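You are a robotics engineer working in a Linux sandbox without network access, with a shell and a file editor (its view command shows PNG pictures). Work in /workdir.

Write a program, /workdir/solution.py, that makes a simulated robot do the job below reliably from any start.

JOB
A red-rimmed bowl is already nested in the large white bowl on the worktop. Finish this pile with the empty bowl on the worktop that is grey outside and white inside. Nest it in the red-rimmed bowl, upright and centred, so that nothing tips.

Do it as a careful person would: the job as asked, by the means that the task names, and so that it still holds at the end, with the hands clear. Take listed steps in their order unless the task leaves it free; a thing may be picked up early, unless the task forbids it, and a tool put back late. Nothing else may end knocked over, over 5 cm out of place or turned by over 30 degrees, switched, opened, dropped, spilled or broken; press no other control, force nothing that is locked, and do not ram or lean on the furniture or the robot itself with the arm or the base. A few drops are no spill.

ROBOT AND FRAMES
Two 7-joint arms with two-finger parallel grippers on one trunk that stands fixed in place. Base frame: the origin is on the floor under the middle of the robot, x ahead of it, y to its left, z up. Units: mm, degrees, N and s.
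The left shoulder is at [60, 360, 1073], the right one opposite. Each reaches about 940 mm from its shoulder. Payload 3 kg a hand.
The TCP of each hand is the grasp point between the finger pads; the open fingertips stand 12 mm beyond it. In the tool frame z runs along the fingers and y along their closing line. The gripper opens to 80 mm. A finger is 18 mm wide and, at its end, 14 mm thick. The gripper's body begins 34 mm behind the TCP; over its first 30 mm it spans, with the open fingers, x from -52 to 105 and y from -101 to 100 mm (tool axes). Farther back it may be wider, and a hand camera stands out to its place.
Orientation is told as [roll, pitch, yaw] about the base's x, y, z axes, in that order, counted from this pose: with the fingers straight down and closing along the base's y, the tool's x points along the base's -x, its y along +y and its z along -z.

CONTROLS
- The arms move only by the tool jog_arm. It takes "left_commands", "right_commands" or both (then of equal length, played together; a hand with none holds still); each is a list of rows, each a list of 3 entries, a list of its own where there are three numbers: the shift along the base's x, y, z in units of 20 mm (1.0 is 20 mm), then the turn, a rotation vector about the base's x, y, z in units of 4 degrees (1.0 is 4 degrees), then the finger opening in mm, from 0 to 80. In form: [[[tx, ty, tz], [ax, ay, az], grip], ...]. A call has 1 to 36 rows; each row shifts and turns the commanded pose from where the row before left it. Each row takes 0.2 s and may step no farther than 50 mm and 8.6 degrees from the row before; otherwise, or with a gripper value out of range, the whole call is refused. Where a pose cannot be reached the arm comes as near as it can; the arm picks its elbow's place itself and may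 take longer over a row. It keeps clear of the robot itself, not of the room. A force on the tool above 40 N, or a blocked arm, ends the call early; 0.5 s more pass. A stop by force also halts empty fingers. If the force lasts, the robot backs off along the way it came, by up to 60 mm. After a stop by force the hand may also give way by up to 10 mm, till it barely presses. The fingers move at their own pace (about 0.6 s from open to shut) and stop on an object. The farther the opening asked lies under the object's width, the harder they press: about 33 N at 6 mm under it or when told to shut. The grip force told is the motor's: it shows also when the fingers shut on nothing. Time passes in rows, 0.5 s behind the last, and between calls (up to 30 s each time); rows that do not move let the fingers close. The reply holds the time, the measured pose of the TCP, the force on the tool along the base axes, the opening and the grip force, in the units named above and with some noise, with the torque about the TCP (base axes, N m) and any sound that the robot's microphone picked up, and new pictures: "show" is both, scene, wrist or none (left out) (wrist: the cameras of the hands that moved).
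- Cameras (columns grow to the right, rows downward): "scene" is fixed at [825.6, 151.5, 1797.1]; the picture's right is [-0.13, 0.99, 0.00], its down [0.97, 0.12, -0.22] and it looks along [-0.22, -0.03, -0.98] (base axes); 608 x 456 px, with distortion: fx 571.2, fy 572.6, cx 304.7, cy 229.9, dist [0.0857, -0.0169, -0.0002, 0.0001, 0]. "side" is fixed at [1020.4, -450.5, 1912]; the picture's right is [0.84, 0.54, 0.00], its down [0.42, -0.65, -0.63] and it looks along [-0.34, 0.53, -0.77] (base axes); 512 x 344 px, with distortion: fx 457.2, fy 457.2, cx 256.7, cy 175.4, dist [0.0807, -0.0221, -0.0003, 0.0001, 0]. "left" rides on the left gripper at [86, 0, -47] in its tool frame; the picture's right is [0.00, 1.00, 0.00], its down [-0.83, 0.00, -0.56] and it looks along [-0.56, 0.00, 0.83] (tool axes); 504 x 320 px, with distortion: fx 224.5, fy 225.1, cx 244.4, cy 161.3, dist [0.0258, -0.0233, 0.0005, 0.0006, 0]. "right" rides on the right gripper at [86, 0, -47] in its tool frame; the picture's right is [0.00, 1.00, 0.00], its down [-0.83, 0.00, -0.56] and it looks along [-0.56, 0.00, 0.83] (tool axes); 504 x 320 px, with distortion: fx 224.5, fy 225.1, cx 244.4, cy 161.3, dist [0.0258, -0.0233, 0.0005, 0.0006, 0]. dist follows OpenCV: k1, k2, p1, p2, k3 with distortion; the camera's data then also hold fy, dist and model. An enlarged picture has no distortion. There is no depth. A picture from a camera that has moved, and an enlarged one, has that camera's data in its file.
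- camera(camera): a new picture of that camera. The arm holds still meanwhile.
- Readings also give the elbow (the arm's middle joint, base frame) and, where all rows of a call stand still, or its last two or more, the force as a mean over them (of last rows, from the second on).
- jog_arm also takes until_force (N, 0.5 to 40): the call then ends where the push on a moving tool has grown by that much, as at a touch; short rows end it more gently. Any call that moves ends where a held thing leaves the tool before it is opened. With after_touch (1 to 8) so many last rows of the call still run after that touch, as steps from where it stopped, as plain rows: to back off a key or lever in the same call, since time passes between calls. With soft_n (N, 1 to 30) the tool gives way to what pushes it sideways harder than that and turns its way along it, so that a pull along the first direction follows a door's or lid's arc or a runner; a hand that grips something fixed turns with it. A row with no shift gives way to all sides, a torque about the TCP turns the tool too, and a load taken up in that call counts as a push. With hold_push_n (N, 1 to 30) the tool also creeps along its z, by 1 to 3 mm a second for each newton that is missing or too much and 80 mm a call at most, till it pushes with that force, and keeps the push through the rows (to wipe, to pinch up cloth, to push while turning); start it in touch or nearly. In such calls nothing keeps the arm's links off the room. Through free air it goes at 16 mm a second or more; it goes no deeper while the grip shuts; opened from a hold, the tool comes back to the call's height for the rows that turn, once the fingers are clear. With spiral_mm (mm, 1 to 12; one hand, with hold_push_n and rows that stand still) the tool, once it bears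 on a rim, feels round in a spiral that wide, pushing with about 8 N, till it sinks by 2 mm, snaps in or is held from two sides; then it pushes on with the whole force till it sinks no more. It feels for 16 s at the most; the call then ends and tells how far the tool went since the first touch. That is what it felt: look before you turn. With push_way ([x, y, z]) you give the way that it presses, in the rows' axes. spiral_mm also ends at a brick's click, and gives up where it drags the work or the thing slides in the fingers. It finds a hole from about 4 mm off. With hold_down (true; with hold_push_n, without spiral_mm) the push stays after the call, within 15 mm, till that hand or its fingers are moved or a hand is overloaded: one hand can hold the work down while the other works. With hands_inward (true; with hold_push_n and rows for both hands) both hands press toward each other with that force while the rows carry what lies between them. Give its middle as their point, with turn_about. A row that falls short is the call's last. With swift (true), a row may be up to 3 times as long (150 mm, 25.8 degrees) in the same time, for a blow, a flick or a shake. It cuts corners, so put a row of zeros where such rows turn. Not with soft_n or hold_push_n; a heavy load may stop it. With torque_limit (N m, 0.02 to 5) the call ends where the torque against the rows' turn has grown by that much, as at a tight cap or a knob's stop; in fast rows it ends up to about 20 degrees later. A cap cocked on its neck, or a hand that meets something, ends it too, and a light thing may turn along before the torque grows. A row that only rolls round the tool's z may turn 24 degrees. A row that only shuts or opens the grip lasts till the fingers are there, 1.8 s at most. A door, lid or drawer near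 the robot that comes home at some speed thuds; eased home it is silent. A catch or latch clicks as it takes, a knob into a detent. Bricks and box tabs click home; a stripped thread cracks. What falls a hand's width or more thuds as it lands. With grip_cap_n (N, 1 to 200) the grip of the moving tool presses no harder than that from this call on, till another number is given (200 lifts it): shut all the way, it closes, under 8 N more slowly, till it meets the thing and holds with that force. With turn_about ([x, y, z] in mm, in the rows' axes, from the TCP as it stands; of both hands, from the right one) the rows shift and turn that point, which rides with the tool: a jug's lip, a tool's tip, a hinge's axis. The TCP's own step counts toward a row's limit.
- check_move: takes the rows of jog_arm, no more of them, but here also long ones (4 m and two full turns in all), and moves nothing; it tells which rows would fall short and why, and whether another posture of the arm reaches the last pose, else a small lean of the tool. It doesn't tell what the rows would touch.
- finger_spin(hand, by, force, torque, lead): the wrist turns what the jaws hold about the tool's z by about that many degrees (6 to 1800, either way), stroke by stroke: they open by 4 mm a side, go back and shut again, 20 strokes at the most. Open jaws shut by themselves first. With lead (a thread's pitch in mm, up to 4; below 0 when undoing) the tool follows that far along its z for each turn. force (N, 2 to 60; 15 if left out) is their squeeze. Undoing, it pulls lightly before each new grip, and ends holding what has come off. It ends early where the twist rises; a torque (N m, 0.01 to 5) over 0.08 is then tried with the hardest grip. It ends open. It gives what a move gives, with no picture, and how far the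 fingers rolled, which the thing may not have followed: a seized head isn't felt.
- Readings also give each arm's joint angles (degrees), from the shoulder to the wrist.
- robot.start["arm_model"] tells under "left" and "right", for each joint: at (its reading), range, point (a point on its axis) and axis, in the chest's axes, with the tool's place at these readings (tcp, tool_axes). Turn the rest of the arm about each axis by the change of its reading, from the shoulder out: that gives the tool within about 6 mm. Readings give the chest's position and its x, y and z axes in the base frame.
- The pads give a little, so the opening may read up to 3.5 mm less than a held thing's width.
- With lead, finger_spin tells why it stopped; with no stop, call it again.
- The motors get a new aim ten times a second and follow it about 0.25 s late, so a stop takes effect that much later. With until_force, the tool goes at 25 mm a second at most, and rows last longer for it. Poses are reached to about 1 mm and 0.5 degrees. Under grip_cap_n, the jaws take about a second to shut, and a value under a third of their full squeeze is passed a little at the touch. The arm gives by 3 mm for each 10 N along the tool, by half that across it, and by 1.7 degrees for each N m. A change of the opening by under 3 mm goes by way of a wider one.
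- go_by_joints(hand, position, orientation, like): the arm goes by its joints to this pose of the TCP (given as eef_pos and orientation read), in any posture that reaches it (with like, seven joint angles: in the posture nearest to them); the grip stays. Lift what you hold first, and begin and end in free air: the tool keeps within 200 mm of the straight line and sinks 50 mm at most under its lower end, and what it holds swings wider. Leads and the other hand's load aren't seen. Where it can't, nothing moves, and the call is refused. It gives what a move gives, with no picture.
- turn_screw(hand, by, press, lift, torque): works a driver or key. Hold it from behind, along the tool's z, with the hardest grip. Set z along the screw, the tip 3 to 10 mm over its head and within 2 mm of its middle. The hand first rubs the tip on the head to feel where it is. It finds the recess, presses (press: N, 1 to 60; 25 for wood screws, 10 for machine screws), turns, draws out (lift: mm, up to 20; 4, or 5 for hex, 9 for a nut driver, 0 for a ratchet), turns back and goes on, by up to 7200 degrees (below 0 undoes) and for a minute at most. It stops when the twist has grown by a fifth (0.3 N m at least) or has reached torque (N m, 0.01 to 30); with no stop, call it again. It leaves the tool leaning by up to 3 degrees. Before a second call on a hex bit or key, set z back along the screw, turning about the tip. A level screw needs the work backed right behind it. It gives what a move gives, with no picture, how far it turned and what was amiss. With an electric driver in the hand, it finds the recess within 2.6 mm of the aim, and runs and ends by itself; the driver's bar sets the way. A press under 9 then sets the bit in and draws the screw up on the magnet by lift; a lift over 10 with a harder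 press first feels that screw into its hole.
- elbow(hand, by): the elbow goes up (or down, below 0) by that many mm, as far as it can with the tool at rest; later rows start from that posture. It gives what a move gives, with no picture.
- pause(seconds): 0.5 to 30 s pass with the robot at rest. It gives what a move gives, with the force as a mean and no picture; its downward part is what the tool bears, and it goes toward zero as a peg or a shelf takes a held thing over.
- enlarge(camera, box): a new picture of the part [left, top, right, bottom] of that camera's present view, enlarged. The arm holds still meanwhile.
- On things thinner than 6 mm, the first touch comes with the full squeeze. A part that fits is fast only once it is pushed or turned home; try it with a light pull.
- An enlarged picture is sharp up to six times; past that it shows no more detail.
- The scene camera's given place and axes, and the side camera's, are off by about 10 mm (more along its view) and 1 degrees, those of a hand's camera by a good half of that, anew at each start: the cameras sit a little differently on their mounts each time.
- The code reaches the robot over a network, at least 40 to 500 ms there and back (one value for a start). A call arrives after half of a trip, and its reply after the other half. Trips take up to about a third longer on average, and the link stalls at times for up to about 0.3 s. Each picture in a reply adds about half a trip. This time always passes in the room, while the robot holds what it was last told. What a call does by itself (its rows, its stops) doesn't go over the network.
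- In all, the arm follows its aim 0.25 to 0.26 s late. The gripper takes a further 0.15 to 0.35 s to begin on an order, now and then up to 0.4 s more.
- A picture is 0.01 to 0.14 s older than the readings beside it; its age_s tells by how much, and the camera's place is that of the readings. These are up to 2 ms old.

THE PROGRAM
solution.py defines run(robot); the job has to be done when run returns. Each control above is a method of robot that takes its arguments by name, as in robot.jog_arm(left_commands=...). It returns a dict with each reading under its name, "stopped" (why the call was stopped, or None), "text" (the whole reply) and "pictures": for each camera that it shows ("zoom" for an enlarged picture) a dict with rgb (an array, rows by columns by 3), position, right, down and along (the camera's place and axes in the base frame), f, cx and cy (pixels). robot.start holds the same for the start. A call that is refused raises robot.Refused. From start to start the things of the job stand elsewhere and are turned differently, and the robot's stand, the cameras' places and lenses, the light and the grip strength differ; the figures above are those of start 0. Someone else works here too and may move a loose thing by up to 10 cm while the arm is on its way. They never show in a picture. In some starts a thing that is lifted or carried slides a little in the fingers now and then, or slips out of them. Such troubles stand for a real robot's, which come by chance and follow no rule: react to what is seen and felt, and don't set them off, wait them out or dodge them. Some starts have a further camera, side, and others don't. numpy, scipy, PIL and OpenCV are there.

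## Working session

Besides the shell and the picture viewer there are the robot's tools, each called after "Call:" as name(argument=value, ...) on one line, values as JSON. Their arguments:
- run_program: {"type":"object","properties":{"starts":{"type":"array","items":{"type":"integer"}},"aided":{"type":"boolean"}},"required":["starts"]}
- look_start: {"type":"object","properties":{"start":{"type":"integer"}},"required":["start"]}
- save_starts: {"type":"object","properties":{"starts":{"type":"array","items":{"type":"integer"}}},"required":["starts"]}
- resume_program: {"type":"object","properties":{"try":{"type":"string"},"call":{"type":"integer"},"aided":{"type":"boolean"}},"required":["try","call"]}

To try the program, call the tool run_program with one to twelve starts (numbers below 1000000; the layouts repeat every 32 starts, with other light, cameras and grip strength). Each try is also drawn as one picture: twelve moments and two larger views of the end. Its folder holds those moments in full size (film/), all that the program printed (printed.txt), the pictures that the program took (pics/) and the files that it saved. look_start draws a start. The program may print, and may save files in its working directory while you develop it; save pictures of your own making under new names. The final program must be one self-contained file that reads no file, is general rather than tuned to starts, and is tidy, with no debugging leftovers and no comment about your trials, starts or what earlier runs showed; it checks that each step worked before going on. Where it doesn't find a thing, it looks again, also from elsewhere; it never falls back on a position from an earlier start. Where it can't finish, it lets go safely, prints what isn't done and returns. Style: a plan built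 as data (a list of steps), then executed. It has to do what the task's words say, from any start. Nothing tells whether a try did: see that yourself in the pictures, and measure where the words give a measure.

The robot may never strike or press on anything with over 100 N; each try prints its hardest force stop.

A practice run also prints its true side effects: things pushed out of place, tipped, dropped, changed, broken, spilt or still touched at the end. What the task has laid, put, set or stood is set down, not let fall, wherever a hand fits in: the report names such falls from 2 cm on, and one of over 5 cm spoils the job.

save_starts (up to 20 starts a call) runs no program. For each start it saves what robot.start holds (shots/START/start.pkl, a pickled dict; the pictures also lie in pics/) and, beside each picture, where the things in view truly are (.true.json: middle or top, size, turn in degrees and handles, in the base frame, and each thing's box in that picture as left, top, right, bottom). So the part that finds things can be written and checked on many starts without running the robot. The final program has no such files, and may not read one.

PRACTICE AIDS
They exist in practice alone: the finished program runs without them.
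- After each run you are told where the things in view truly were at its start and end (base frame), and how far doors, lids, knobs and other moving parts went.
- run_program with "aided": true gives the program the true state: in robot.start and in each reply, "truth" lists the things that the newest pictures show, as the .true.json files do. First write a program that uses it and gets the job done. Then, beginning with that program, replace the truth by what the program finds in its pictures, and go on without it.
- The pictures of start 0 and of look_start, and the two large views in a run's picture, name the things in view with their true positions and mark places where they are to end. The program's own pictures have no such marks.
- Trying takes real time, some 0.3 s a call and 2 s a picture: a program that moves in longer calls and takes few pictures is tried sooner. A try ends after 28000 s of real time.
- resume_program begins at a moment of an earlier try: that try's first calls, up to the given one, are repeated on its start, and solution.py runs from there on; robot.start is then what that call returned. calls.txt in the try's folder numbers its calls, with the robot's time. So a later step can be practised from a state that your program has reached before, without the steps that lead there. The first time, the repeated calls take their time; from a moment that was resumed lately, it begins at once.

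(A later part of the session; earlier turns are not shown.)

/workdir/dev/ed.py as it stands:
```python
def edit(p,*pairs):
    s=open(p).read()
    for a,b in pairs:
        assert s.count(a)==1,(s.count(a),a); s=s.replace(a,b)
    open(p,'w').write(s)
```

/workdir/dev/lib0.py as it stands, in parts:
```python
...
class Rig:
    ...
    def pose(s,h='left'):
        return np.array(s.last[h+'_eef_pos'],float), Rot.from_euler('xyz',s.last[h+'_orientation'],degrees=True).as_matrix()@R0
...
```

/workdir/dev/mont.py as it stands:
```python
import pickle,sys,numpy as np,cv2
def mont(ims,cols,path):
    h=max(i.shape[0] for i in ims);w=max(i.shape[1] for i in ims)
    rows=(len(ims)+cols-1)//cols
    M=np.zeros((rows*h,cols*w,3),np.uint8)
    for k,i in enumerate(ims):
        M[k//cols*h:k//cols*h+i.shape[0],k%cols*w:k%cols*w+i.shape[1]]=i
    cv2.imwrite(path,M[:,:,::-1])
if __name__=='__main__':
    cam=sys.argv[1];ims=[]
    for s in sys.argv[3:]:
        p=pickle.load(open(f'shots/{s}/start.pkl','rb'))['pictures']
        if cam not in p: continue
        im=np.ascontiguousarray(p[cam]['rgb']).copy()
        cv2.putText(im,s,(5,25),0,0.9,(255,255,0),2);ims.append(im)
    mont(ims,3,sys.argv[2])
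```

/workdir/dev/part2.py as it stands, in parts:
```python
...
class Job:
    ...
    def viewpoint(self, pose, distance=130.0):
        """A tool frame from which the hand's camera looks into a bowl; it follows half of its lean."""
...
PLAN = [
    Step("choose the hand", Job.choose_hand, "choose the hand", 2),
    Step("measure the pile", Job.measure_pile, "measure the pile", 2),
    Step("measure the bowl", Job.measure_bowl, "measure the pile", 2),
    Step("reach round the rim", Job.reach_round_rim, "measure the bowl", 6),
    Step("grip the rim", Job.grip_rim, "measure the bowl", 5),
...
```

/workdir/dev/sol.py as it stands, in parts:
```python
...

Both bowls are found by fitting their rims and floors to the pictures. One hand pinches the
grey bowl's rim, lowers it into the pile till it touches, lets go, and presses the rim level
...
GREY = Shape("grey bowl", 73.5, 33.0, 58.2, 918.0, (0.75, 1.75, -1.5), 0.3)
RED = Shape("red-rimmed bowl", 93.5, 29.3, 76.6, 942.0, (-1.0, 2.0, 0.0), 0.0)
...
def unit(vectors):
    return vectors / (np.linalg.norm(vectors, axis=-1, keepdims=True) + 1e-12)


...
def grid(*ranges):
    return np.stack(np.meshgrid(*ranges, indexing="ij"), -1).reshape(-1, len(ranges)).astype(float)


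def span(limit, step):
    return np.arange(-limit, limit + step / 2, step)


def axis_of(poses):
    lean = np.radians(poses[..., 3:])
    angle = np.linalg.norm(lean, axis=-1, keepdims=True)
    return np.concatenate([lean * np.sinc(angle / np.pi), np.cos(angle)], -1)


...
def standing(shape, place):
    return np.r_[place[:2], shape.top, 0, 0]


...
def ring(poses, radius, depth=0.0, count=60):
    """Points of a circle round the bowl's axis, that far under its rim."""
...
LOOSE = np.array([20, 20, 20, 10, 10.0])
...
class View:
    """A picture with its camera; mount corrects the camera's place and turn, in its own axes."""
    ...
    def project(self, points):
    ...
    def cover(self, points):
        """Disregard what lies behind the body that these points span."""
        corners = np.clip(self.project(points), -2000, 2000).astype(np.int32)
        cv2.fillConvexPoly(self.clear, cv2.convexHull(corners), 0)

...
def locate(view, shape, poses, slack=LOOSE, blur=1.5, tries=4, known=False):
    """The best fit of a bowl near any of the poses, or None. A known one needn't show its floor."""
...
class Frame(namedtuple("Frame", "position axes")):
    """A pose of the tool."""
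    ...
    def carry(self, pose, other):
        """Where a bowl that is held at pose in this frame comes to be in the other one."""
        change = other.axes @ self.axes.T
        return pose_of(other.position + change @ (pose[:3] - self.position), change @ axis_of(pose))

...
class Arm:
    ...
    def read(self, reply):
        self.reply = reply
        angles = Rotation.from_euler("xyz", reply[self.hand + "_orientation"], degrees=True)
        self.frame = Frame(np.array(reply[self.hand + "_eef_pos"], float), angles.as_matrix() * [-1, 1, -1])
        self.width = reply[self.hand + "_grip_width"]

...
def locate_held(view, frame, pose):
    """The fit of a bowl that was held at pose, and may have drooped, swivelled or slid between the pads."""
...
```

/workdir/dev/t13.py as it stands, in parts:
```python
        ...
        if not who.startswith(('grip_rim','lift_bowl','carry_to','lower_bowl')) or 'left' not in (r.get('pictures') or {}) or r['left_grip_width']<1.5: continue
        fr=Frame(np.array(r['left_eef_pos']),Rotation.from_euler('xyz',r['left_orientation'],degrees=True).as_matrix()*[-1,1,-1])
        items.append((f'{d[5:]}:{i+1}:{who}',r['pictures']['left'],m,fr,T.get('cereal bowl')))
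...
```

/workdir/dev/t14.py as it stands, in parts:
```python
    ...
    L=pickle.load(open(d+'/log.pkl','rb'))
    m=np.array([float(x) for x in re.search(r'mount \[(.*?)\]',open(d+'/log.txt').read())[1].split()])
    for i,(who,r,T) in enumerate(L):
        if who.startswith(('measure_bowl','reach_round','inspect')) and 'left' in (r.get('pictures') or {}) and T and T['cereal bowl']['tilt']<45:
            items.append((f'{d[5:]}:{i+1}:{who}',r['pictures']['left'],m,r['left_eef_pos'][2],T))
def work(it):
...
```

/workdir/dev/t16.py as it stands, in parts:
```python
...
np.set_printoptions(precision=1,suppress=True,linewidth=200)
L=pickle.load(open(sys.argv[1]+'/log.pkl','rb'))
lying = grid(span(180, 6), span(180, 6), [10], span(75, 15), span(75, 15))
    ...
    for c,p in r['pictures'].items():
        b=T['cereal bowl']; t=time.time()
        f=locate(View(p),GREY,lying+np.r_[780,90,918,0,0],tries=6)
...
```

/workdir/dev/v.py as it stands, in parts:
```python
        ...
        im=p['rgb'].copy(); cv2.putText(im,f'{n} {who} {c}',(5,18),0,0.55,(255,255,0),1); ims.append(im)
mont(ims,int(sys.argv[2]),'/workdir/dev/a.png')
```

```bash
cd /workdir && cat > dev/t17.py <<'E'
import sys,pickle,re
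sys.path.insert(0,'dev')
from sol import *
from mont import mont
np.set_printoptions(precision=1,suppress=True)
d='runs/011_start0'
L=pickle.load(open(d+'/log.pkl','rb')); m=np.array([float(x) for x in re.search(r'mount \[(.*?)\]',open(d+'/log.txt').read())[1].split()])
F=lambda r:Frame(np.array(r['left_eef_pos']),Rotation.from_euler('xyz',r['left_orientation'],degrees=True).as_matrix()*[-1,1,-1])
who,r,T=L[56]; v=View(r['pictures']['left'],m); ims=[]
g=F(L[55][1]).carry(np.array([725.4,320.8,1035.2,-0.4,0.3]),F(r)); print(g,T['cereal bowl'],r['pictures']['left'].get('age_s'))
f1=locate_held(v,F(r),g)
f2=locate(v,GREY,np.r_[817,67,1002,0,0]+grid(span(9,3),span(9,3),span(9,3),span(24,3),span(24,3)),LOOSE/5,blur=3,tries=12,known=True)
for f in (f1,f2):
    if not f: print(None); continue
    print(f.pose,f.pose[:3]-34*axis_of(f.pose),f.merit,f.support)
    im=cv2.resize(r['pictures']['left']['rgb'],None,fx=2,fy=2)
    for p in v.project(ring(f.pose,73.5,0,120)): cv2.circle(im,tuple((p*2).astype(int).tolist()),2,(255,0,0),-1)
    for p in f.rim.pixels: cv2.circle(im,tuple((p*2).astype(int).tolist()),2,(0,255,0),-1)
    ims.append(im)
mont(ims,2,'/workdir/dev/a.png')
E
python dev/t17.py | cut -c1-400; awk '/^21 /,/^28 /' runs/010_start3/log.txt | cut -c1-170
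```

```text
[ 816.8   66.4 1034.4    0.1   -0. ] {'name': 'cereal bowl', 'centre': [808.0, 70.0, 970.0], 'size': [150.0, 148.0, 68.0], 'yaw': 170.0, 'tilt': 18, 'foot_top_z': [910.0, 1030.0]} 0.042
[ 816.2   67.2 1002.    15.7   -6.4] [807.1  70.9 969.5] 0.7708333333333334 78
[ 813.5   68.7 1004.7   16.2   -7.2] [804.   72.9 972.3] 0.8188405797101449 88
21 measure_bowl t58 [ 767.5   89.5 1159.3] [  17.9    0.2 -112.4] F [-0.2 -0.0  0.2] w 56.6  | [734.0, 116.0, 895.0] 25 [870.0, 21.0, 865.0] 0
      see grey 17161 [728.9 122.4 922.7 -11.5  12.3] 0.75 88/120 31/40
22 reach_round_rim t63 [744.8 218.4 960.9] [ 26.8  14.4 164.3] F [ 0.2  0.2 -0.4] w 56.6  | [734.0, 116.0, 895.0] 25 [870.0, 21.0, 865.0] 0
      see grey 441 [720.6 122.4 925.7 -21.5  13.1] 0.97 115/120 19/19
23 reach_round_rim t65 [726.3 219.3 964.2] [ 25.0  24.1 166.0] F [-0.0  0.0  0.1] w 56.6  | [734.0, 116.0, 895.0] 25 [870.0, 21.0, 865.0] 0
      see grey 441 [721.0 122.4 925.9 -21.4  13.1] 0.98 118/120 33/34
24 reach_round_rim t69 [741.9 188.7 914.7] [ 25.0  24.1 166.0] F [-0.2  0.3  0.1] w 56.6  | [734.0, 116.0, 895.0] 25 [870.0, 21.0, 865.0] 0
      see grey 49 [720.8 122.6 925.9 -21.4  13.1] 0.91 72/83 17/17
25 grip_rim t71 [742.0 188.7 914.9] [ 25.0  24.0 166.0] F [ 0.1 -0.2  0.3] w 2.9  | [731.0, 115.0, 896.0] 27 [870.0, 21.0, 865.0] 0
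      see grey 1 [717.1 122.8 926.0 -22.6  14.1] 0.93 73/81 14/14
26 lift_bowl t73 [735.6 193.9 926.4] [ 25.1  24.1 165.6] F [ 0.5 -0.8 -3.4] w 2.9  | [724.0, 120.0, 907.0] 27 [870.0, 21.0, 865.0] 0
27 lift_bowl t76 [ 735.5  193.4 1023.4] [ 25.1  24.1 165.6] F [-0.3  0.2 -3.4] w 2.9  | [724.0, 120.0, 1004.0] 27 [870.0, 21.0, 865.0] 0
      see grey 1 [ 710.0  127.5 1034.6  -22.4   13.9] 0.96 77/81 14/14
28 carry_to_pile<act t80 [ 786.2   56.5 1030.9] [  17.3   -1.0 -110.3] F [ 0.1  0.4 -3.1] w 2.9  | [852.0, 30.0, 1000.0] 1 [870.0, 21.0, 865.0] 0
```

```bash
cd /workdir && sed -n 58,64p runs/010_start2/calls.txt | cut -c1-150; cat dev/part1.py dev/part2.py dev/hook.py > solution.py && cat >> solution.py <<'E'
def _first(job,n):
    job.cameras=['scene','left','right','side']; job.bowl=np.array([701,271,918,0,0.])
PLAN[0]=PLAN[0]._replace(action=_first)
E
```

```text
58 187.9 s jog_arm
59 189.9 s jog_arm
60 192.8 s jog_arm
61 195.6 s jog_arm
62 196.8 s camera
63 198.1 s camera
64 199.2 s camera
```

Call:
resume_program(try="010_start2", call=60, aided=true)

```text
start 2: the program ran to its end; ended at 269 s after 23 calls; force stops 0; side effects: none; picture: runs/013_start2/film.png
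truly, at the start (base frame, mm): cereal bowl middle [701.0, 268.0, 884.0], turned -142.0 degrees; noodle bowl top [870.0, 22.0, 865.0], turned -45.0 degrees; dark red dishcloth middle [565.0, 379.0, 860.0], its own corners [[476.0, 381.0, 857.0], [564.0, 292.0, 857.0], [569.0, 294.0, 863.0], [480.0, 381.0, 863.0]], 52% lying open; domed steel lid middle [485.0, 559.0, 963.0], turned -45.0 degrees; shallow steel pan middle [485.0, 559.0, 896.0], turned -45.0 degrees; dark steel tray middle [547.0, 521.0, 858.0], turned -45.0 degrees; chopper cord middle [530.0, 642.0, 955.0]
truly, at the end (base frame, mm): cereal bowl middle [867.0, 21.0, 908.0], turned -164.0 degrees; noodle bowl top [868.0, 21.0, 865.0], turned -45.0 degrees; domed steel lid middle [485.0, 559.0, 963.0], turned -45.0 degrees; dark red dishcloth middle [551.0, 389.0, 860.0], its own corners [[466.0, 380.0, 857.0], [563.0, 303.0, 857.0], [568.0, 306.0, 863.0], [467.0, 379.0, 863.0]], 54% lying open; chopper cord middle [530.0, 642.0, 955.0]; shallow steel pan middle [485.0, 559.0, 896.0], turned -45.0 degrees; dark steel tray middle [547.0, 521.0, 858.0], turned -45.0 degrees
truly, parts that move: top right drawer unit drawer slides from 0 (shut) to 495 (open) mm: 0 at the start, 0 to 0 on the way, 0 at the end; second right drawer unit drawer slides from 0 (shut) to 495 (open) mm: 0 at the start, 0 to 0 on the way, 0 at the end; cooker power key slides from 0 (shut) to 2 (open) mm: -0 at the start, -0 to -0 on the way, -0 at the end; cooker more key slides from 0 (shut) to 2 (open) mm: -0 at the start, -0 to -0 on the way, -0 at the end
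Nested: the grey bowl leans by 0.6 degrees and is 1.5 mm off the middle.
```

```bash
cd /workdir && cut -c1-170 runs/013_start2/log.txt | sed -n 10,45p; python dev/mkfault.py 3=drop:20 5=drop:55 6=drop:90 7=drop:110 11=drop:135 13=drop:155
```

```text
5 measure_bowl t211 [ 604.4  308.3 1042.3] [ 18.0   0.1 -98.0] F [-0.1 -0.3 -0.1] w 56.1  | [656.0, 334.0, 896.0] 26 [871.0, 19.0, 865.0] 0
      see grey 17161 None
      see grey 18259 None
6 spot<sightings camera {'camera': 'scene'}
      see grey 52828 None
7 spot<sightings camera {'camera': 'left'}
      see grey 52828 None
8 spot<sightings camera {'camera': 'right'}
      see grey 52828 None
9 spot<sightings camera {'camera': 'side'}
      see grey 52828 None
      see grey 64827 None
      see grey 64827 None
      see grey 64827 None
      see grey 64827 None
      see grey 279075 [675.8 305.6 925.4  17.4 -16.9] 0.89 102/120 38/40
10 measure_bowl t225 [ 597.9  318.5 1065.7] [  8.9   7.6 -94.8] F [-0.3 -0.2  0.3] w 56.1  | [656.0, 334.0, 896.0] 26 [871.0, 19.0, 865.0] 0
      see grey 17161 None
      see grey 18259 [666.1 322.7 925.7  17.4 -18.5] 0.97 114/120 27/27
11 reach_round_rim t228 [ 603.5  333.6 1008.8] [  -5.0   10.4 -113.5] F [-0.0  0.0  0.0] w 56.1  | [656.0, 334.0, 896.0] 26 [871.0, 19.0, 865.0] 0
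      see grey 441 [665.7 322.7 926.2  17.8 -18.4] 0.97 115/120 31/31
12 reach_round_rim t232 [602.3 344.9 951.0] [  -5.4   10.3 -113.5] F [-0.0  0.0  0.1] w 56.1  | [656.0, 334.0, 896.0] 26 [871.0, 19.0, 865.0] 0
      see grey 49 [665.6 322.6 926.5  17.8 -18.4] 0.92 52/59 13/13
13 grip_rim t235 [602.4 344.9 950.9] [  -5.5   10.2 -113.5] F [0.5 0.0 0.0] w 4.6  | [655.0, 332.0, 896.0] 25 [871.0, 19.0, 865.0] 0
      see grey 1 [664.2 321.0 926.8  17.1 -18.5] 0.98 57/59 13/13
14 lift_bowl t237 [602.7 345.8 964.1] [  -5.5   10.4 -113.6] F [ 0.0  0.3 -3.4] w 4.6  | [656.0, 333.0, 909.0] 25 [871.0, 19.0, 865.0] 0
15 lift_bowl t240 [ 602.7  345.6 1058.7] [  -5.5   10.4 -113.6] F [ 0.1  0.3 -3.0] w 4.6  | [656.0, 333.0, 1003.0] 25 [871.0, 19.0, 865.0] 0
      see grey 1 [ 664.2  321.9 1034.4   17.0  -18.6] 0.99 58/59 13/13
16 carry_to_pile t244 [ 788.2   53.0 1032.4] [  17.2   -0.2 -111.5] F [-0.3 -0.4 -2.9] w 4.6  | [854.0, 26.0, 1001.0] 1 [871.0, 19.0, 865.0] 0
      see grey 1 [ 853.3   25.7 1035.3    0.2   -0.2] 1.00 59/59 12/12
      see red- 12321 [870.3  18.4 942.2   0.0   0.0] 1.00 51/51 31/31
17 lower_bowl t249 [804.1  45.8 971.2] [  17.7    0.0 -111.5] F [-0.2 -0.0 -3.6] w 4.6  | [870.0, 19.0, 941.0] 0 [871.0, 19.0, 865.0] 0
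      see grey 1 [868.8  18.4 974.8  -0.2  -0.1] 1.00 60/60 13/13
18 lower_bowl t252 [806.3  46.0 955.2] [  17.7    0.0 -111.5] F [ 0.4  0.1 -3.2] w 4.6  | [872.0, 19.0, 925.0] 0 [871.0, 19.0, 865.0] 0
19 lower_bowl t256 [807.1  45.1 944.3] [  17.7    0.0 -111.5] F [ 2.0 -1.2 -1.9] w 4.6  the force on the tool cha | [873.0, 19.0, 914.0] 0 [871.0, 19.0, 865.0] 0
      see grey 1 [872.0  17.6 948.2   0.1   0.0] 1.00 60/60 13/13
```

Call:
run_program(starts=[3,5,6,7,11,13], aided=true)

```text
start 3: the program ran to its end; ended at 67 s after 23 calls; force stops 0; side effects: none; picture: runs/014_start3/film.png
truly, at the start (base frame, mm): cereal bowl middle [688.0, 151.0, 884.0], turned -27.0 degrees; noodle bowl top [870.0, 22.0, 865.0], turned -45.0 degrees; dark red dishcloth middle [565.0, 379.0, 860.0], its own corners [[476.0, 381.0, 857.0], [564.0, 292.0, 857.0], [569.0, 294.0, 863.0], [480.0, 381.0, 863.0]], 52% lying open; noodle bowl middle [870.0, 22.0, 899.0], turned -45.0 degrees; large white bowl middle [870.0, 22.0, 893.0], turned -45.0 degrees; domed steel lid middle [485.0, 559.0, 963.0], turned -45.0 degrees
truly, at the end (base frame, mm): cereal bowl middle [871.0, 21.0, 910.0], turned -15.0 degrees; noodle bowl top [870.0, 20.0, 865.0], turned -45.0 degrees; domed steel lid middle [485.0, 559.0, 963.0], turned -45.0 degrees; dark red dishcloth middle [565.0, 379.0, 860.0], its own corners [[476.0, 381.0, 857.0], [564.0, 292.0, 857.0], [569.0, 294.0, 863.0], [480.0, 381.0, 863.0]], 52% lying open; shallow steel pan middle [485.0, 559.0, 896.0], turned -45.0 degrees; chopper cord middle [530.0, 642.0, 955.0]; dark steel tray middle [547.0, 521.0, 858.0], turned -45.0 degrees
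truly, parts that move: top right drawer unit drawer slides from 0 (shut) to 495 (open) mm: 0 at the start, 0 to 0 on the way, 0 at the end
FAULT ['drop', '20']
Setback at 'carry it to the pile': the bowl has slipped out of the fingers
Nested: the grey bowl leans by 1.8 degrees and is 1.3 mm off the middle.

start 5: the program ran to its end; ended at 106 s after 35 calls; force stops 0; side effects: none; picture: runs/014_start5/film.png
truly, at the start (base frame, mm): cereal bowl middle [706.0, 253.0, 884.0], turned -46.0 degrees; noodle bowl top [870.0, 92.0, 865.0], turned -45.0 degrees; dark red dishcloth middle [565.0, 449.0, 860.0], its own corners [[476.0, 452.0, 857.0], [564.0, 363.0, 857.0], [569.0, 365.0, 863.0], [480.0, 452.0, 863.0]], 52% lying open; domed steel lid middle [485.0, 630.0, 963.0], turned -45.0 degrees
truly, at the end (base frame, mm): cereal bowl middle [872.0, 88.0, 908.0], turned -27.0 degrees; noodle bowl top [872.0, 89.0, 865.0], turned -47.0 degrees; domed steel lid middle [485.0, 630.0, 963.0], turned -45.0 degrees; dark red dishcloth middle [565.0, 449.0, 860.0], its own corners [[476.0, 452.0, 857.0], [564.0, 363.0, 857.0], [569.0, 365.0, 863.0], [480.0, 452.0, 863.0]], 52% lying open; shallow steel pan middle [485.0, 630.0, 896.0], turned -45.0 degrees
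truly, parts that move: top right drawer unit drawer slides from 0 (shut) to 495 (open) mm: 0 at the start, 0 to 0 on the way, 0 at the end; second right drawer unit drawer slides from 0 (shut) to 495 (open) mm: 0 at the start, 0 to 0 on the way, 0 at the end
FAULT ['drop', '55']
Setback at 'carry it to the pile': the bowl has slipped out of the fingers
Setback at 'level the bowl': the red rim isn't in view
Nested: the grey bowl leans by 1.4 degrees and is 0.7 mm off the middle.

start 6: the program crashed; ended at 63 s after 25 calls; force stops 0; side effects: cereal bowl tipped; picture: runs/014_start6/film.png
truly, at the start (base frame, mm): cereal bowl middle [665.0, 152.0, 884.0], turned -124.0 degrees; noodle bowl top [870.0, 22.0, 865.0], turned -45.0 degrees; domed steel lid middle [485.0, 559.0, 963.0], turned -45.0 degrees; dark red dishcloth middle [565.0, 379.0, 860.0], its own corners [[476.0, 381.0, 857.0], [564.0, 292.0, 857.0], [569.0, 294.0, 863.0], [480.0, 381.0, 863.0]], 52% lying open; shallow steel pan middle [485.0, 559.0, 896.0], turned -45.0 degrees; chopper cord middle [530.0, 642.0, 955.0]; dark steel tray middle [547.0, 521.0, 858.0], turned -45.0 degrees; cooker power key middle [275.0, 578.0, 910.0], slid to -0.0 (shut 0.0, open 2.0)
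truly, at the end (base frame, mm): cereal bowl middle [748.0, 103.0, 916.0], turned -119.0 degrees; noodle bowl top [870.0, 21.0, 865.0], turned -45.0 degrees; noodle bowl middle [870.0, 21.0, 899.0], turned -45.0 degrees; large white bowl middle [870.0, 21.0, 893.0], turned -45.0 degrees; soup spoon middle [976.0, -113.0, 859.0], turned 43.0 degrees; green bowl middle [1004.0, 297.0, 876.0], turned -45.0 degrees; top right drawer unit drawer middle [995.0, 41.0, 721.0], slid to 0.0 (shut 0.0, open 495.0); dark red dishcloth middle [565.0, 379.0, 860.0], its own corners [[476.0, 381.0, 857.0], [564.0, 292.0, 857.0], [569.0, 294.0, 863.0], [480.0, 381.0, 863.0]], 52% lying open; cooker plug middle [1020.0, 398.0, 928.0], turned -45.0 degrees; wooden spatula middle [1050.0, -173.0, 856.0], turned 47.0 degrees; chopper plug middle [942.0, 476.0, 928.0], turned -45.0 degrees; measuring jug middle [1188.0, 71.0, 922.0], turned -25.0 degrees
truly, parts that move: cooker power key slides from 0 (shut) to 2 (open) mm: -0 at the start, -0 to -0 on the way, -0 at the end; top right drawer unit drawer slides from 0 (shut) to 495 (open) mm: 0 at the start, 0 to 0 on the way, 0 at the end
FAULT ['drop', '90']
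Setback at 'carry it to the pile': the bowl has slipped out of the fingers
Traceback (most recent call last):
  File "solution.py", line 817, in run
    _run2(robot)
    ~~~~~^^^^^^^
  File "solution.py", line 780, in run
    try: _run(_R(robot))
         ~~~~^^^^^^^^^^^
  File "solution.py", line 728, in run
    skip_to = step.action(job, sum(failures.values()))
  File "solution.py", line 606, in measure_bowl
    for rough in chain([standing(GREY, self.bowl)], self.sightings(GREY)):
                 ~~~~~^^^^^^^^^^^^^^^^^^^^^^^^^^^^^^^^^^^^^^^^^^^^^^^^^^^
  File "solution.py", line 454, in sightings
    self.arm.go(self.viewpoint(np.array([x, y * self.arm.side, shape.top]), 320))
                ~~~~~~~~~~~~~~^^^^^^^^^^^^^^^^^^^^^^^^^^^^^^^^^^^^^^^^^^^^^^^^^^
  File "solution.py", line 423, in viewpoint
    way = spoke(pose, near)
  File "solution.py", line 310, in spoke
    return unit(way - (way @ axis) * axis)
                       ~~~~^~~~~~
ValueError: matmul: Input operand 1 has a mismatch in its core dimension 0, with gufunc signature (n?,k),(k,m?)->(n?,m?) (size 1 is different from 3)

start 7: the program crashed; ended at 66 s after 25 calls; force stops 0; side effects: cereal bowl tipped; picture: runs/014_start7/film.png
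truly, at the start (base frame, mm): cereal bowl middle [629.0, 222.0, 884.0], turned 99.0 degrees; noodle bowl top [870.0, 92.0, 865.0], turned -45.0 degrees; dark red dishcloth middle [565.0, 449.0, 860.0], its own corners [[476.0, 452.0, 857.0], [564.0, 362.0, 857.0], [569.0, 365.0, 863.0], [480.0, 452.0, 863.0]], 52% lying open; domed steel lid middle [485.0, 629.0, 963.0], turned -45.0 degrees; shallow steel pan middle [485.0, 629.0, 896.0], turned -45.0 degrees
truly, at the end (base frame, mm): cereal bowl middle [745.0, 163.0, 918.0], turned 80.0 degrees; noodle bowl top [870.0, 92.0, 865.0], turned -45.0 degrees; noodle bowl middle [870.0, 92.0, 899.0], turned -45.0 degrees; large white bowl middle [870.0, 92.0, 893.0], turned -45.0 degrees; soup spoon middle [976.0, -42.0, 859.0], turned 43.0 degrees; green bowl middle [1004.0, 368.0, 876.0], turned -45.0 degrees; top right drawer unit drawer middle [995.0, 111.0, 721.0], slid to 0.0 (shut 0.0, open 495.0); dark red dishcloth middle [565.0, 449.0, 860.0], its own corners [[476.0, 452.0, 857.0], [564.0, 362.0, 857.0], [569.0, 365.0, 863.0], [480.0, 452.0, 863.0]], 52% lying open; cooker plug middle [1020.0, 468.0, 928.0], turned -45.0 degrees; wooden spatula middle [1050.0, -103.0, 856.0], turned 47.0 degrees; measuring jug middle [1188.0, 141.0, 922.0], turned -25.0 degrees; chopper plug middle [942.0, 546.0, 928.0], turned -45.0 degrees
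truly, parts that move: top right drawer unit drawer slides from 0 (shut) to 495 (open) mm: 0 at the start, 0 to 0 on the way, 0 at the end
FAULT ['drop', '110']
Setback at 'carry it to the pile': the bowl has slipped out of the fingers
Traceback (most recent call last):
  File "solution.py", line 817, in run
    _run2(robot)
    ~~~~~^^^^^^^
  File "solution.py", line 780, in run
    try: _run(_R(robot))
         ~~~~^^^^^^^^^^^
  File "solution.py", line 728, in run
    skip_to = step.action(job, sum(failures.values()))
  File "solution.py", line 606, in measure_bowl
    for rough in chain([standing(GREY, self.bowl)], self.sightings(GREY)):
                 ~~~~~^^^^^^^^^^^^^^^^^^^^^^^^^^^^^^^^^^^^^^^^^^^^^^^^^^^
  File "solution.py", line 454, in sightings
    self.arm.go(self.viewpoint(np.array([x, y * self.arm.side, shape.top]), 320))
                ~~~~~~~~~~~~~~^^^^^^^^^^^^^^^^^^^^^^^^^^^^^^^^^^^^^^^^^^^^^^^^^^
  File "solution.py", line 423, in viewpoint
    way = spoke(pose, near)
  File "solution.py", line 310, in spoke
    return unit(way - (way @ axis) * axis)
                       ~~~~^~~~~~
ValueError: matmul: Input operand 1 has a mismatch in its core dimension 0, with gufunc signature (n?,k),(k,m?)->(n?,m?) (size 1 is different from 3)

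start 11: the program crashed; ended at 65 s after 25 calls; force stops 0; side effects: none; picture: runs/014_start11/film.png
truly, at the start (base frame, mm): cereal bowl middle [689.0, 162.0, 884.0], turned -59.0 degrees; noodle bowl top [870.0, 21.0, 865.0], turned -45.0 degrees; dark red dishcloth middle [565.0, 378.0, 860.0], its own corners [[476.0, 381.0, 857.0], [564.0, 292.0, 857.0], [569.0, 294.0, 863.0], [480.0, 381.0, 863.0]], 52% lying open; domed steel lid middle [485.0, 559.0, 963.0], turned -45.0 degrees; dark steel tray middle [547.0, 520.0, 858.0], turned -45.0 degrees; shallow steel pan middle [485.0, 559.0, 896.0], turned -45.0 degrees; chopper cord middle [530.0, 641.0, 955.0]; chopper plug middle [942.0, 475.0, 928.0], turned -45.0 degrees
truly, at the end (base frame, mm): cereal bowl middle [740.0, 118.0, 895.0], turned -42.0 degrees; noodle bowl top [870.0, 21.0, 865.0], turned -45.0 degrees; noodle bowl middle [870.0, 21.0, 899.0], turned -45.0 degrees; large white bowl middle [870.0, 21.0, 893.0], turned -45.0 degrees; soup spoon middle [976.0, -113.0, 859.0], turned 43.0 degrees; green bowl middle [1004.0, 297.0, 876.0], turned -45.0 degrees; top right drawer unit drawer middle [995.0, 40.0, 721.0], slid to 0.0 (shut 0.0, open 495.0); dark red dishcloth middle [565.0, 378.0, 860.0], its own corners [[476.0, 381.0, 857.0], [564.0, 292.0, 857.0], [569.0, 294.0, 863.0], [480.0, 381.0, 863.0]], 52% lying open; cooker plug middle [1020.0, 397.0, 928.0], turned -45.0 degrees; chopper plug middle [942.0, 475.0, 928.0], turned -45.0 degrees; wooden spatula middle [1050.0, -173.0, 856.0], turned 47.0 degrees; measuring jug middle [1188.0, 71.0, 922.0], turned -25.0 degrees
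truly, parts that move: top right drawer unit drawer slides from 0 (shut) to 495 (open) mm: 0 at the start, 0 to 0 on the way, 0 at the end
FAULT ['drop', '135']
Setback at 'carry it to the pile': the bowl has slipped out of the fingers
Traceback (most recent call last):
  File "solution.py", line 817, in run
    _run2(robot)
    ~~~~~^^^^^^^
  File "solution.py", line 780, in run
    try: _run(_R(robot))
         ~~~~^^^^^^^^^^^
  File "solution.py", line 728, in run
    skip_to = step.action(job, sum(failures.values()))
  File "solution.py", line 606, in measure_bowl
    for rough in chain([standing(GREY, self.bowl)], self.sightings(GREY)):
                 ~~~~~^^^^^^^^^^^^^^^^^^^^^^^^^^^^^^^^^^^^^^^^^^^^^^^^^^^
  File "solution.py", line 454, in sightings
    self.arm.go(self.viewpoint(np.array([x, y * self.arm.side, shape.top]), 320))
                ~~~~~~~~~~~~~~^^^^^^^^^^^^^^^^^^^^^^^^^^^^^^^^^^^^^^^^^^^^^^^^^^
  File "solution.py", line 423, in viewpoint
    way = spoke(pose, near)
  File "solution.py", line 310, in spoke
    return unit(way - (way @ axis) * axis)
                       ~~~~^~~~~~
ValueError: matmul: Input operand 1 has a mismatch in its core dimension 0, with gufunc signature (n?,k),(k,m?)->(n?,m?) (size 1 is different from 3)

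start 13: the program ran to its end; ended at 98 s after 34 calls; force stops 0; side effects: none; picture: runs/014_start13/film.png
truly, at the start (base frame, mm): cereal bowl middle [698.0, 231.0, 884.0], turned 15.0 degrees; noodle bowl top [870.0, 21.0, 865.0], turned -45.0 degrees; dark red dishcloth middle [565.0, 378.0, 860.0], its own corners [[476.0, 381.0, 857.0], [564.0, 292.0, 857.0], [569.0, 294.0, 863.0], [480.0, 381.0, 863.0]], 52% lying open; domed steel lid middle [485.0, 559.0, 963.0], turned -45.0 degrees; dark steel tray middle [547.0, 520.0, 858.0], turned -45.0 degrees; shallow steel pan middle [485.0, 559.0, 896.0], turned -45.0 degrees; chopper cord middle [530.0, 641.0, 955.0]
truly, at the end (base frame, mm): cereal bowl middle [866.0, 23.0, 908.0], turned 16.0 degrees; noodle bowl top [866.0, 24.0, 865.0], turned -44.0 degrees; domed steel lid middle [485.0, 559.0, 963.0], turned -45.0 degrees; dark red dishcloth middle [565.0, 378.0, 860.0], its own corners [[476.0, 381.0, 857.0], [564.0, 292.0, 857.0], [569.0, 294.0, 863.0], [480.0, 381.0, 863.0]], 52% lying open; chopper cord middle [530.0, 641.0, 955.0]; shallow steel pan middle [485.0, 559.0, 896.0], turned -45.0 degrees; dark steel tray middle [547.0, 520.0, 858.0], turned -45.0 degrees; cooker power key middle [275.0, 578.0, 910.0], slid to -0.0 (shut 0.0, open 2.0)
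truly, parts that move: top right drawer unit drawer slides from 0 (shut) to 495 (open) mm: 0 at the start, 0 to 0 on the way, 0 at the end; second right drawer unit drawer slides from 0 (shut) to 495 (open) mm: 0 at the start, 0 to 0 on the way, 0 at the end; cooker power key slides from 0 (shut) to 2 (open) mm: -0 at the start, -0 to -0 on the way, -0 at the end
FAULT ['drop', '155']
Setback at 'carry it to the pile': the bowl has slipped out of the fingers
Nested: the grey bowl leans by 0.6 degrees and is 1.4 mm off the middle.
```

```bash
cd /workdir && python - <<'E'
import sys,pickle; sys.path.insert(0,'dev')
from ed import edit
s=pickle.load(open('shots/0/start.pkl','rb'))
for h in ('left','right'):
    m=s['arm_model'][h]; J=m['joints'] if isinstance(m,dict) and 'joints' in m else m
    print(h,[j['range'] for j in J])
L=pickle.load(open('runs/010_start3/log.pkl','rb'))
for i in (8,12,23): print(L[i][1]['left_orientation'],L[i][1]['left_joint angles'])
edit('dev/part2.py',
('''self.viewpoint(np.array([x, y * self.arm.side, shape.top]), 320)''','''self.viewpoint(standing(shape, [x, y * self.arm.side]), 320)'''))
E
cat dev/part1.py dev/part2.py > dev/sol.py
cat > dev/t16.py <<'E'
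import sys,pickle,time
sys.path.insert(0,'dev')
from sol import *
from multiprocessing import Pool
np.set_printoptions(precision=1,suppress=True,linewidth=200)
lying = grid(span(180, 6), span(180, 6), [5], span(75, 15), span(75, 15))
lying = lying[np.abs(np.linalg.norm(lying[:, 3:], axis=1) - 62) < 20]
print(len(lying))
items=[]
for d in sys.argv[1:]:
  L=pickle.load(open(d+'/log.pkl','rb'))
  for i,(who,r,T) in enumerate(L):
    if i<20 or i>40 or not who.startswith('spot'): continue
    for c,p in r['pictures'].items(): items.append((d,i+1,c,p,T))
def work(it):
    d,i,c,p,T=it; b=T['cereal bowl']
    f=locate(View(p),GREY,lying+np.r_[np.array(T['noodle bowl']['top'][:2])+[-17,7],918,0,0],tries=6,known=True)
    if f: print(d[5:],i,c,b.get('centre'),b.get('tilt'),f.pose[:3]-34*axis_of(f.pose),f.pose[3:],round(f.merit,2),f.support)
with Pool(2) as pool: pool.map(work,items,1)
print(len(items))
E
python -u dev/t16.py runs/008_start1 runs/014_start6 runs/014_start7 runs/014_start11
```

```text
282796
008_start1 23 left [839.0, 165.0, 916.0] 69 [937.9 -72.6 931.1] [ 30.  -29.2] 0.92 102
008_start1 22 scene [839.0, 165.0, 916.0] 69 [1015.7  -97.1  929.3] [ 46.2 -43.3] 0.83 80
008_start1 24 right [839.0, 165.0, 916.0] 69 [708.3 -16.5 905. ] [43.4 13.6] 0.84 82
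008_start1 25 side [839.0, 165.0, 916.0] 69 [946.2 -92.7 915.1] [-22.3  77.4] 0.84 33
008_start1 27 scene [839.0, 165.0, 916.0] 69 [ 863.6 -126.7  908.3] [-44.1 -45.9] 0.98 116
008_start1 28 left [839.0, 165.0, 916.0] 69 [750.1 -27.7 910.4] [-48.6 -49. ] 1.0 120
008_start1 29 right [839.0, 165.0, 916.0] 69 [708.3 -15.5 904.9] [43.5 13.4] 0.75 60
008_start1 30 side [839.0, 165.0, 916.0] 69 [946.9 -92.2 915.1] [-22.9  77.1] 0.82 31
008_start1 32 scene [839.0, 165.0, 916.0] 69 [ 864.4 -127.2  908.7] [-44.1 -45.9] 0.98 116
008_start1 33 left [839.0, 165.0, 916.0] 69 [884.  -73.1 927.2] [ 23.8 -23.1] 0.96 110
008_start1 34 right [839.0, 165.0, 916.0] 69 [707.9 -15.4 905.2] [43.7 13.6] 0.82 76
008_start1 35 side [839.0, 165.0, 916.0] 69 [911.8 -71.  902.6] [-12.6  57.9] 0.75 41
008_start1 37 scene [839.0, 165.0, 916.0] 69 [ 863.6 -126.7  908.3] [-44.1 -45.9] 0.98 116
008_start1 38 left [839.0, 165.0, 916.0] 69 [ 832.2 -101.6  908.8] [-45.8 -46. ] 1.0 120
008_start1 39 right [839.0, 165.0, 916.0] 69 [707.5 -14.8 905.2] [44.  13.8] 0.82 78
008_start1 40 side [839.0, 165.0, 916.0] 69 [944.5 -93.6 915.4] [-21.6  77.6] 0.88 38
014_start6 23 left [748.0, 103.0, 916.0] 68 [ 709.8 -112.7  886.7] [ 32.5 -34.2] 0.83 79
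014_start6 25 side [748.0, 103.0, 916.0] 68 [977.1 -45.1 918.7] [ 48.7 -57.3] 0.88 57
014_start7 22 scene [745.0, 163.0, 918.0] 72 [957.2  24.7 918.5] [ 57.1 -52.9] 0.77 28
014_start7 23 left [745.0, 163.0, 918.0] 72 [690.  -50.3 896.4] [ 32.1 -31.7] 1.0 88
014_start7 25 side [745.0, 163.0, 918.0] 72 [838.1 -45.  901.2] [31.4 44.2] 0.73 34
014_start11 23 left [740.0, 118.0, 895.0] 26 [893.  157.8 906.9] [ 16.3 -61.4] 0.77 34
014_start11 24 right [740.0, 118.0, 895.0] 26 [1000.4  -24.8  918.6] [22.1 74.4] 0.78 72
014_start11 25 side [740.0, 118.0, 895.0] 26 [1016.4  -86.   921.4] [ 42.8 -44.4] 0.9 96
28Traceback (most recent call last):
  File "<stdin>", line 6, in <module>
TypeError: string indices must be integers, not 'str'
```

```bash
cd /workdir && python - <<'E'
import sys,pickle; sys.path.insert(0,'dev')
from ed import edit
edit('dev/part2.py',
('''self.viewpoint(np.array([x, y * self.arm.side, shape.top]), 320)''','''self.viewpoint(standing(shape, [x, y * self.arm.side]), 320)'''))
s=pickle.load(open('shots/0/start.pkl','rb'))
print(str(s['arm_model']['left'])[-700:])
L=pickle.load(open('runs/010_start3/log.pkl','rb'))
for i in (8,12,23): print(L[i][1]['left_orientation'],L[i][1]['left_joint angles'])
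E
cat dev/part1.py dev/part2.py > dev/sol.py
cat > dev/t16.py <<'E'
import sys,pickle,time
sys.path.insert(0,'dev')
from sol import *
from multiprocessing import Pool
np.set_printoptions(precision=1,suppress=True,linewidth=200)
def propped(pile):
    az,d,t,sk=grid(np.radians(span(180,2)),range(140,210,4),range(40,81,5),np.radians(span(20,10))).T
    return np.column_stack([pile[0]+d*np.cos(az),pile[1]+d*np.sin(az),0*d+922,t*np.cos(az+sk),t*np.sin(az+sk)])
items=[]
for d in sys.argv[1:]:
  L=pickle.load(open(d+'/log.pkl','rb'))
  for i,(who,r,T) in enumerate(L):
    if i<20 or i>40 or not who.startswith('spot'): continue
    for c,p in r['pictures'].items(): items.append((d,i+1,c,p,T))
def work(it):
    d,i,c,p,T=it; b=T['cereal bowl']; pile=standing(RED,T['noodle bowl']['top']); v=View(p)
    v.cover(ring(pile,125))
    f=locate(v,GREY,propped(pile),tries=6,known=True)
    if f: print(d[5:],i,c,b.get('centre'),b.get('tilt'),f.pose[:3]-34*axis_of(f.pose),f.pose[3:],round(f.merit,2),f.support)
with Pool(2) as pool: pool.map(work,items,1)
print(len(items),len(propped([0,0])))
E
python -u dev/t16.py runs/008_start1 runs/014_start6 runs/014_start7 runs/014_start11 runs/010_start2
```

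```text
{'at': [-0.55, -7.42, -0.64, 107.38, -0.09, 80.05, -1.14], 'range': [[-164.0, 164.0], [-99.0, 99.0], [-164.0, 164.0], [6.0, 174.0], [-164.0, 164.0], [-33.0, 179.0], [-209.0, 119.0]], 'point': [[60.0, 360.0, 0.0], [60.0, 360.0, 0.0], [19.2, 359.6, 313.4], [101.0, 361.3, 324.0], [493.4, 369.5, 338.9], [493.4, 369.5, 338.9], [581.3, 371.3, 231.9]], 'axis': [[0.0, 0.0, -1.0], [-0.0096, 1.0, 0.0], [0.1292, 0.0012, -0.9916], [-0.0207, 0.9998, -0.0014], [-0.9847, -0.0201, 0.1728], [-0.0204, 0.9998, 0.0], [0.0001, 0.0, 1.0]], 'slides': [False, False, False, False, False, False, False], 'tcp': [581.3, 371.3, 131.9], 'tool_axes': [[-1.0, -0.0005, 0.0001], [-0.0005, 1.0, 0.0], [-0.0001, 0.0, -1.0]]}
[17.9, -0.1, -125.4] [-2.5, 16.1, 18.4, 129.9, 4.3, 18.1, -114.8]
[17.1, 0.5, -112.2] [3.2, 15.2, 17.9, 110.6, -7.2, 38.0, -87.4]
[25.0, 24.1, 166.0] [-35.4, 45.3, 50.9, 107.5, -9.3, 22.6, -191.2]
008_start1 23 left [839.0, 165.0, 916.0] 69 [938.3 -73.2 930.4] [ 30.  -29.3] 0.93 104
008_start1 22 scene [839.0, 165.0, 916.0] 69 [844.2 162.5 920.6] [-10.2  68.5] 0.96 136
008_start1 25 side [839.0, 165.0, 916.0] 69 [732.9 -29.3 915.7] [-56.8 -56.3] 1.0 120
008_start1 24 right [839.0, 165.0, 916.0] 69 [ 893.3 -111.6  930.5] [ 48.6 -60.5] 0.73 56
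008_start1 28 left [839.0, 165.0, 916.0] 69 [832.1 171.  924.3] [-7.7 68.9] 1.0 136
008_start1 27 scene [839.0, 165.0, 916.0] 69 [844.  163.5 926. ] [-10.6  68.5] 0.97 138
008_start1 30 side [839.0, 165.0, 916.0] 69 [732.8 -29.3 915.8] [-56.8 -56.2] 1.0 120
008_start1 29 right [839.0, 165.0, 916.0] 69 [1044.7   18.4  903.5] [ 68.8 -17.4] 0.75 49
008_start1 32 scene [839.0, 165.0, 916.0] 69 [844.1 163.3 924.3] [-10.4  68.7] 0.95 134
008_start1 33 left [839.0, 165.0, 916.0] 69 [741.9 -25.  912.3] [-51.2 -51.6] 1.0 120
008_start1 35 side [839.0, 165.0, 916.0] 69 [732.9 -29.3 915.7] [-56.8 -56.3] 1.0 120
008_start1 34 right [839.0, 165.0, 916.0] 69 [1043.4   17.4  903.8] [ 67.1 -17.4] 0.79 56
008_start1 37 scene [839.0, 165.0, 916.0] 69 [844.1 163.3 924.1] [-10.4  68.7] 0.93 126
008_start1 38 left [839.0, 165.0, 916.0] 69 [752.7 -23.5 907.9] [-45.5 -46.1] 1.0 120
008_start1 39 right [839.0, 165.0, 916.0] 69 [1054.8    6.2  919.6] [94.4  2.2] 0.73 64
008_start1 40 side [839.0, 165.0, 916.0] 69 [732.9 -29.3 915.8] [-56.8 -56.3] 1.0 120
014_start6 22 scene [748.0, 103.0, 916.0] 68 [744.8 -64.8 920.6] [-61.7 -61.7] 1.0 120
014_start6 23 left [748.0, 103.0, 916.0] 68 [852.7 -94.9 891. ] [-31.9 -32.4] 1.0 40
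014_start6 24 right [748.0, 103.0, 916.0] 68 [993.3 126.4 898.5] [34.2 18.6] 0.77 49
014_start6 25 side [748.0, 103.0, 916.0] 68 [783.3 -60.9 905.2] [-51.6 -21.3] 0.83 64
014_start7 22 scene [745.0, 163.0, 918.0] 72 [950.   11.  915.8] [ 54.  -56.2] 0.93 49
014_start7 23 left [745.0, 163.0, 918.0] 72 [743.7 167.3 919.9] [-61.4  37.7] 0.88 92
014_start7 24 right [745.0, 163.0, 918.0] 72 [751.5 178.2 916. ] [-63.3  47.1] 0.95 52
014_start7 25 side [745.0, 163.0, 918.0] 72 [743.4 220.8 908.5] [-59.5  24.8] 0.83 80
014_start11 22 scene [740.0, 118.0, 895.0] 26 [735.7 -26.4 914.8] [-54.9 -54.5] 1.0 120
014_start11 24 right [740.0, 118.0, 895.0] 26 [928.2 157.  903.2] [19.4 39.3] 0.81 57
014_start11 25 side [740.0, 118.0, 895.0] 26 [1017.1  -82.6  924.3] [ 42.9 -44.3] 0.9 96
010_start2 22 scene [790.0, 144.0, 898.0] 46 [ 815.5 -117.3  916.3] [-56.4 -56.3] 1.0 120
010_start2 23 left [790.0, 144.0, 898.0] 46 [934.  -72.5 933. ] [ 29.2 -28.4] 0.93 104
010_start2 24 right [790.0, 144.0, 898.0] 46 [788.8 126.7 886.9] [-17.6  39.4] 0.75 49
010_start2 25 side [790.0, 144.0, 898.0] 46 [980.  -45.2 930.9] [ 35.9 -35.2] 0.89 94
010_start2 27 scene [790.0, 144.0, 898.0] 46 [ 815.7 -117.5  916.3] [-56.5 -56.3] 1.0 120
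010_start2 28 left [790.0, 144.0, 898.0] 46 [783.4 142.3 905.1] [-24.   39.4] 0.97 155
010_start2 29 right [790.0, 144.0, 898.0] 46 [796.4 138.5 888.4] [-24.6  38.5] 0.9 96
010_start2 30 side [790.0, 144.0, 898.0] 46 [978.6 -41.9 934.2] [ 35.8 -35.4] 0.88 90
36 146610
```

```bash
cd /workdir && python - <<'E'
import sys; sys.path.insert(0,'dev')
from ed import edit
edit('dev/t16.py',
('''    v.cover(ring(pile,125))
    f=locate(v,GREY,propped(pile),tries=6,known=True)
''','''    P=propped(pile); fc=lambda P:(unit(v.origin-P[...,:3])*axis_of(P)).sum(-1)
    P=P[fc(P)>0.25]
    if not len(P): return
    f=locate(v,GREY,P,tries=6,known=True)
'''),('f.support)','f.support,round(fc(f.pose),2))'))
E
python -u dev/t16.py runs/008_start1 runs/014_start6 runs/014_start7 runs/014_start11 runs/010_start2
```

```text
008_start1 23 left [839.0, 165.0, 916.0] 69 [829.4 164.3 872. ] [ 4.6 39.2] 0.78 59 0.74
008_start1 22 scene [839.0, 165.0, 916.0] 69 [844.2 162.5 920.6] [-10.2  68.5] 0.96 136 0.56
008_start1 27 scene [839.0, 165.0, 916.0] 69 [844.  163.5 926. ] [-10.6  68.5] 0.97 138 0.55
008_start1 28 left [839.0, 165.0, 916.0] 69 [831.6 171.2 924.7] [-7.5 68.7] 0.96 152 0.67
008_start1 32 scene [839.0, 165.0, 916.0] 69 [844.  163.5 925.6] [-10.4  68.7] 0.97 140 0.55
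008_start1 33 left [839.0, 165.0, 916.0] 69 [840.  167.6 919.7] [-9.4 69.1] 1.0 66 0.52
008_start1 38 left [839.0, 165.0, 916.0] 69 [844.1 166.5 882.9] [-8.5 39.2] 0.9 34 0.75
008_start1 37 scene [839.0, 165.0, 916.0] 69 [844.1 164.2 929.1] [-11.   68.6] 0.95 134 0.55
014_start11 25 side [740.0, 118.0, 895.0] 26 [741.7 119.1 898.1] [-21.5  14.3] 0.91 146 0.77
010_start2 23 left [790.0, 144.0, 898.0] 46 [788.7 142.8 902.9] [-23.9  39. ] 0.97 136 0.71
010_start2 25 side [790.0, 144.0, 898.0] 46 [773.8 149.  906.5] [-23.   39.5] 1.0 198 0.86
010_start2 28 left [790.0, 144.0, 898.0] 46 [782.9 142.6 905.6] [-23.8  39.4] 0.96 184 0.95
010_start2 27 scene [790.0, 144.0, 898.0] 46 [797.6 127.4 896.9] [-25.5  38.4] 0.97 142 0.57
010_start2 30 side [790.0, 144.0, 898.0] 46 [773.9 149.  906.8] [-23.   39.5] 1.0 198 0.86
36 146610
```

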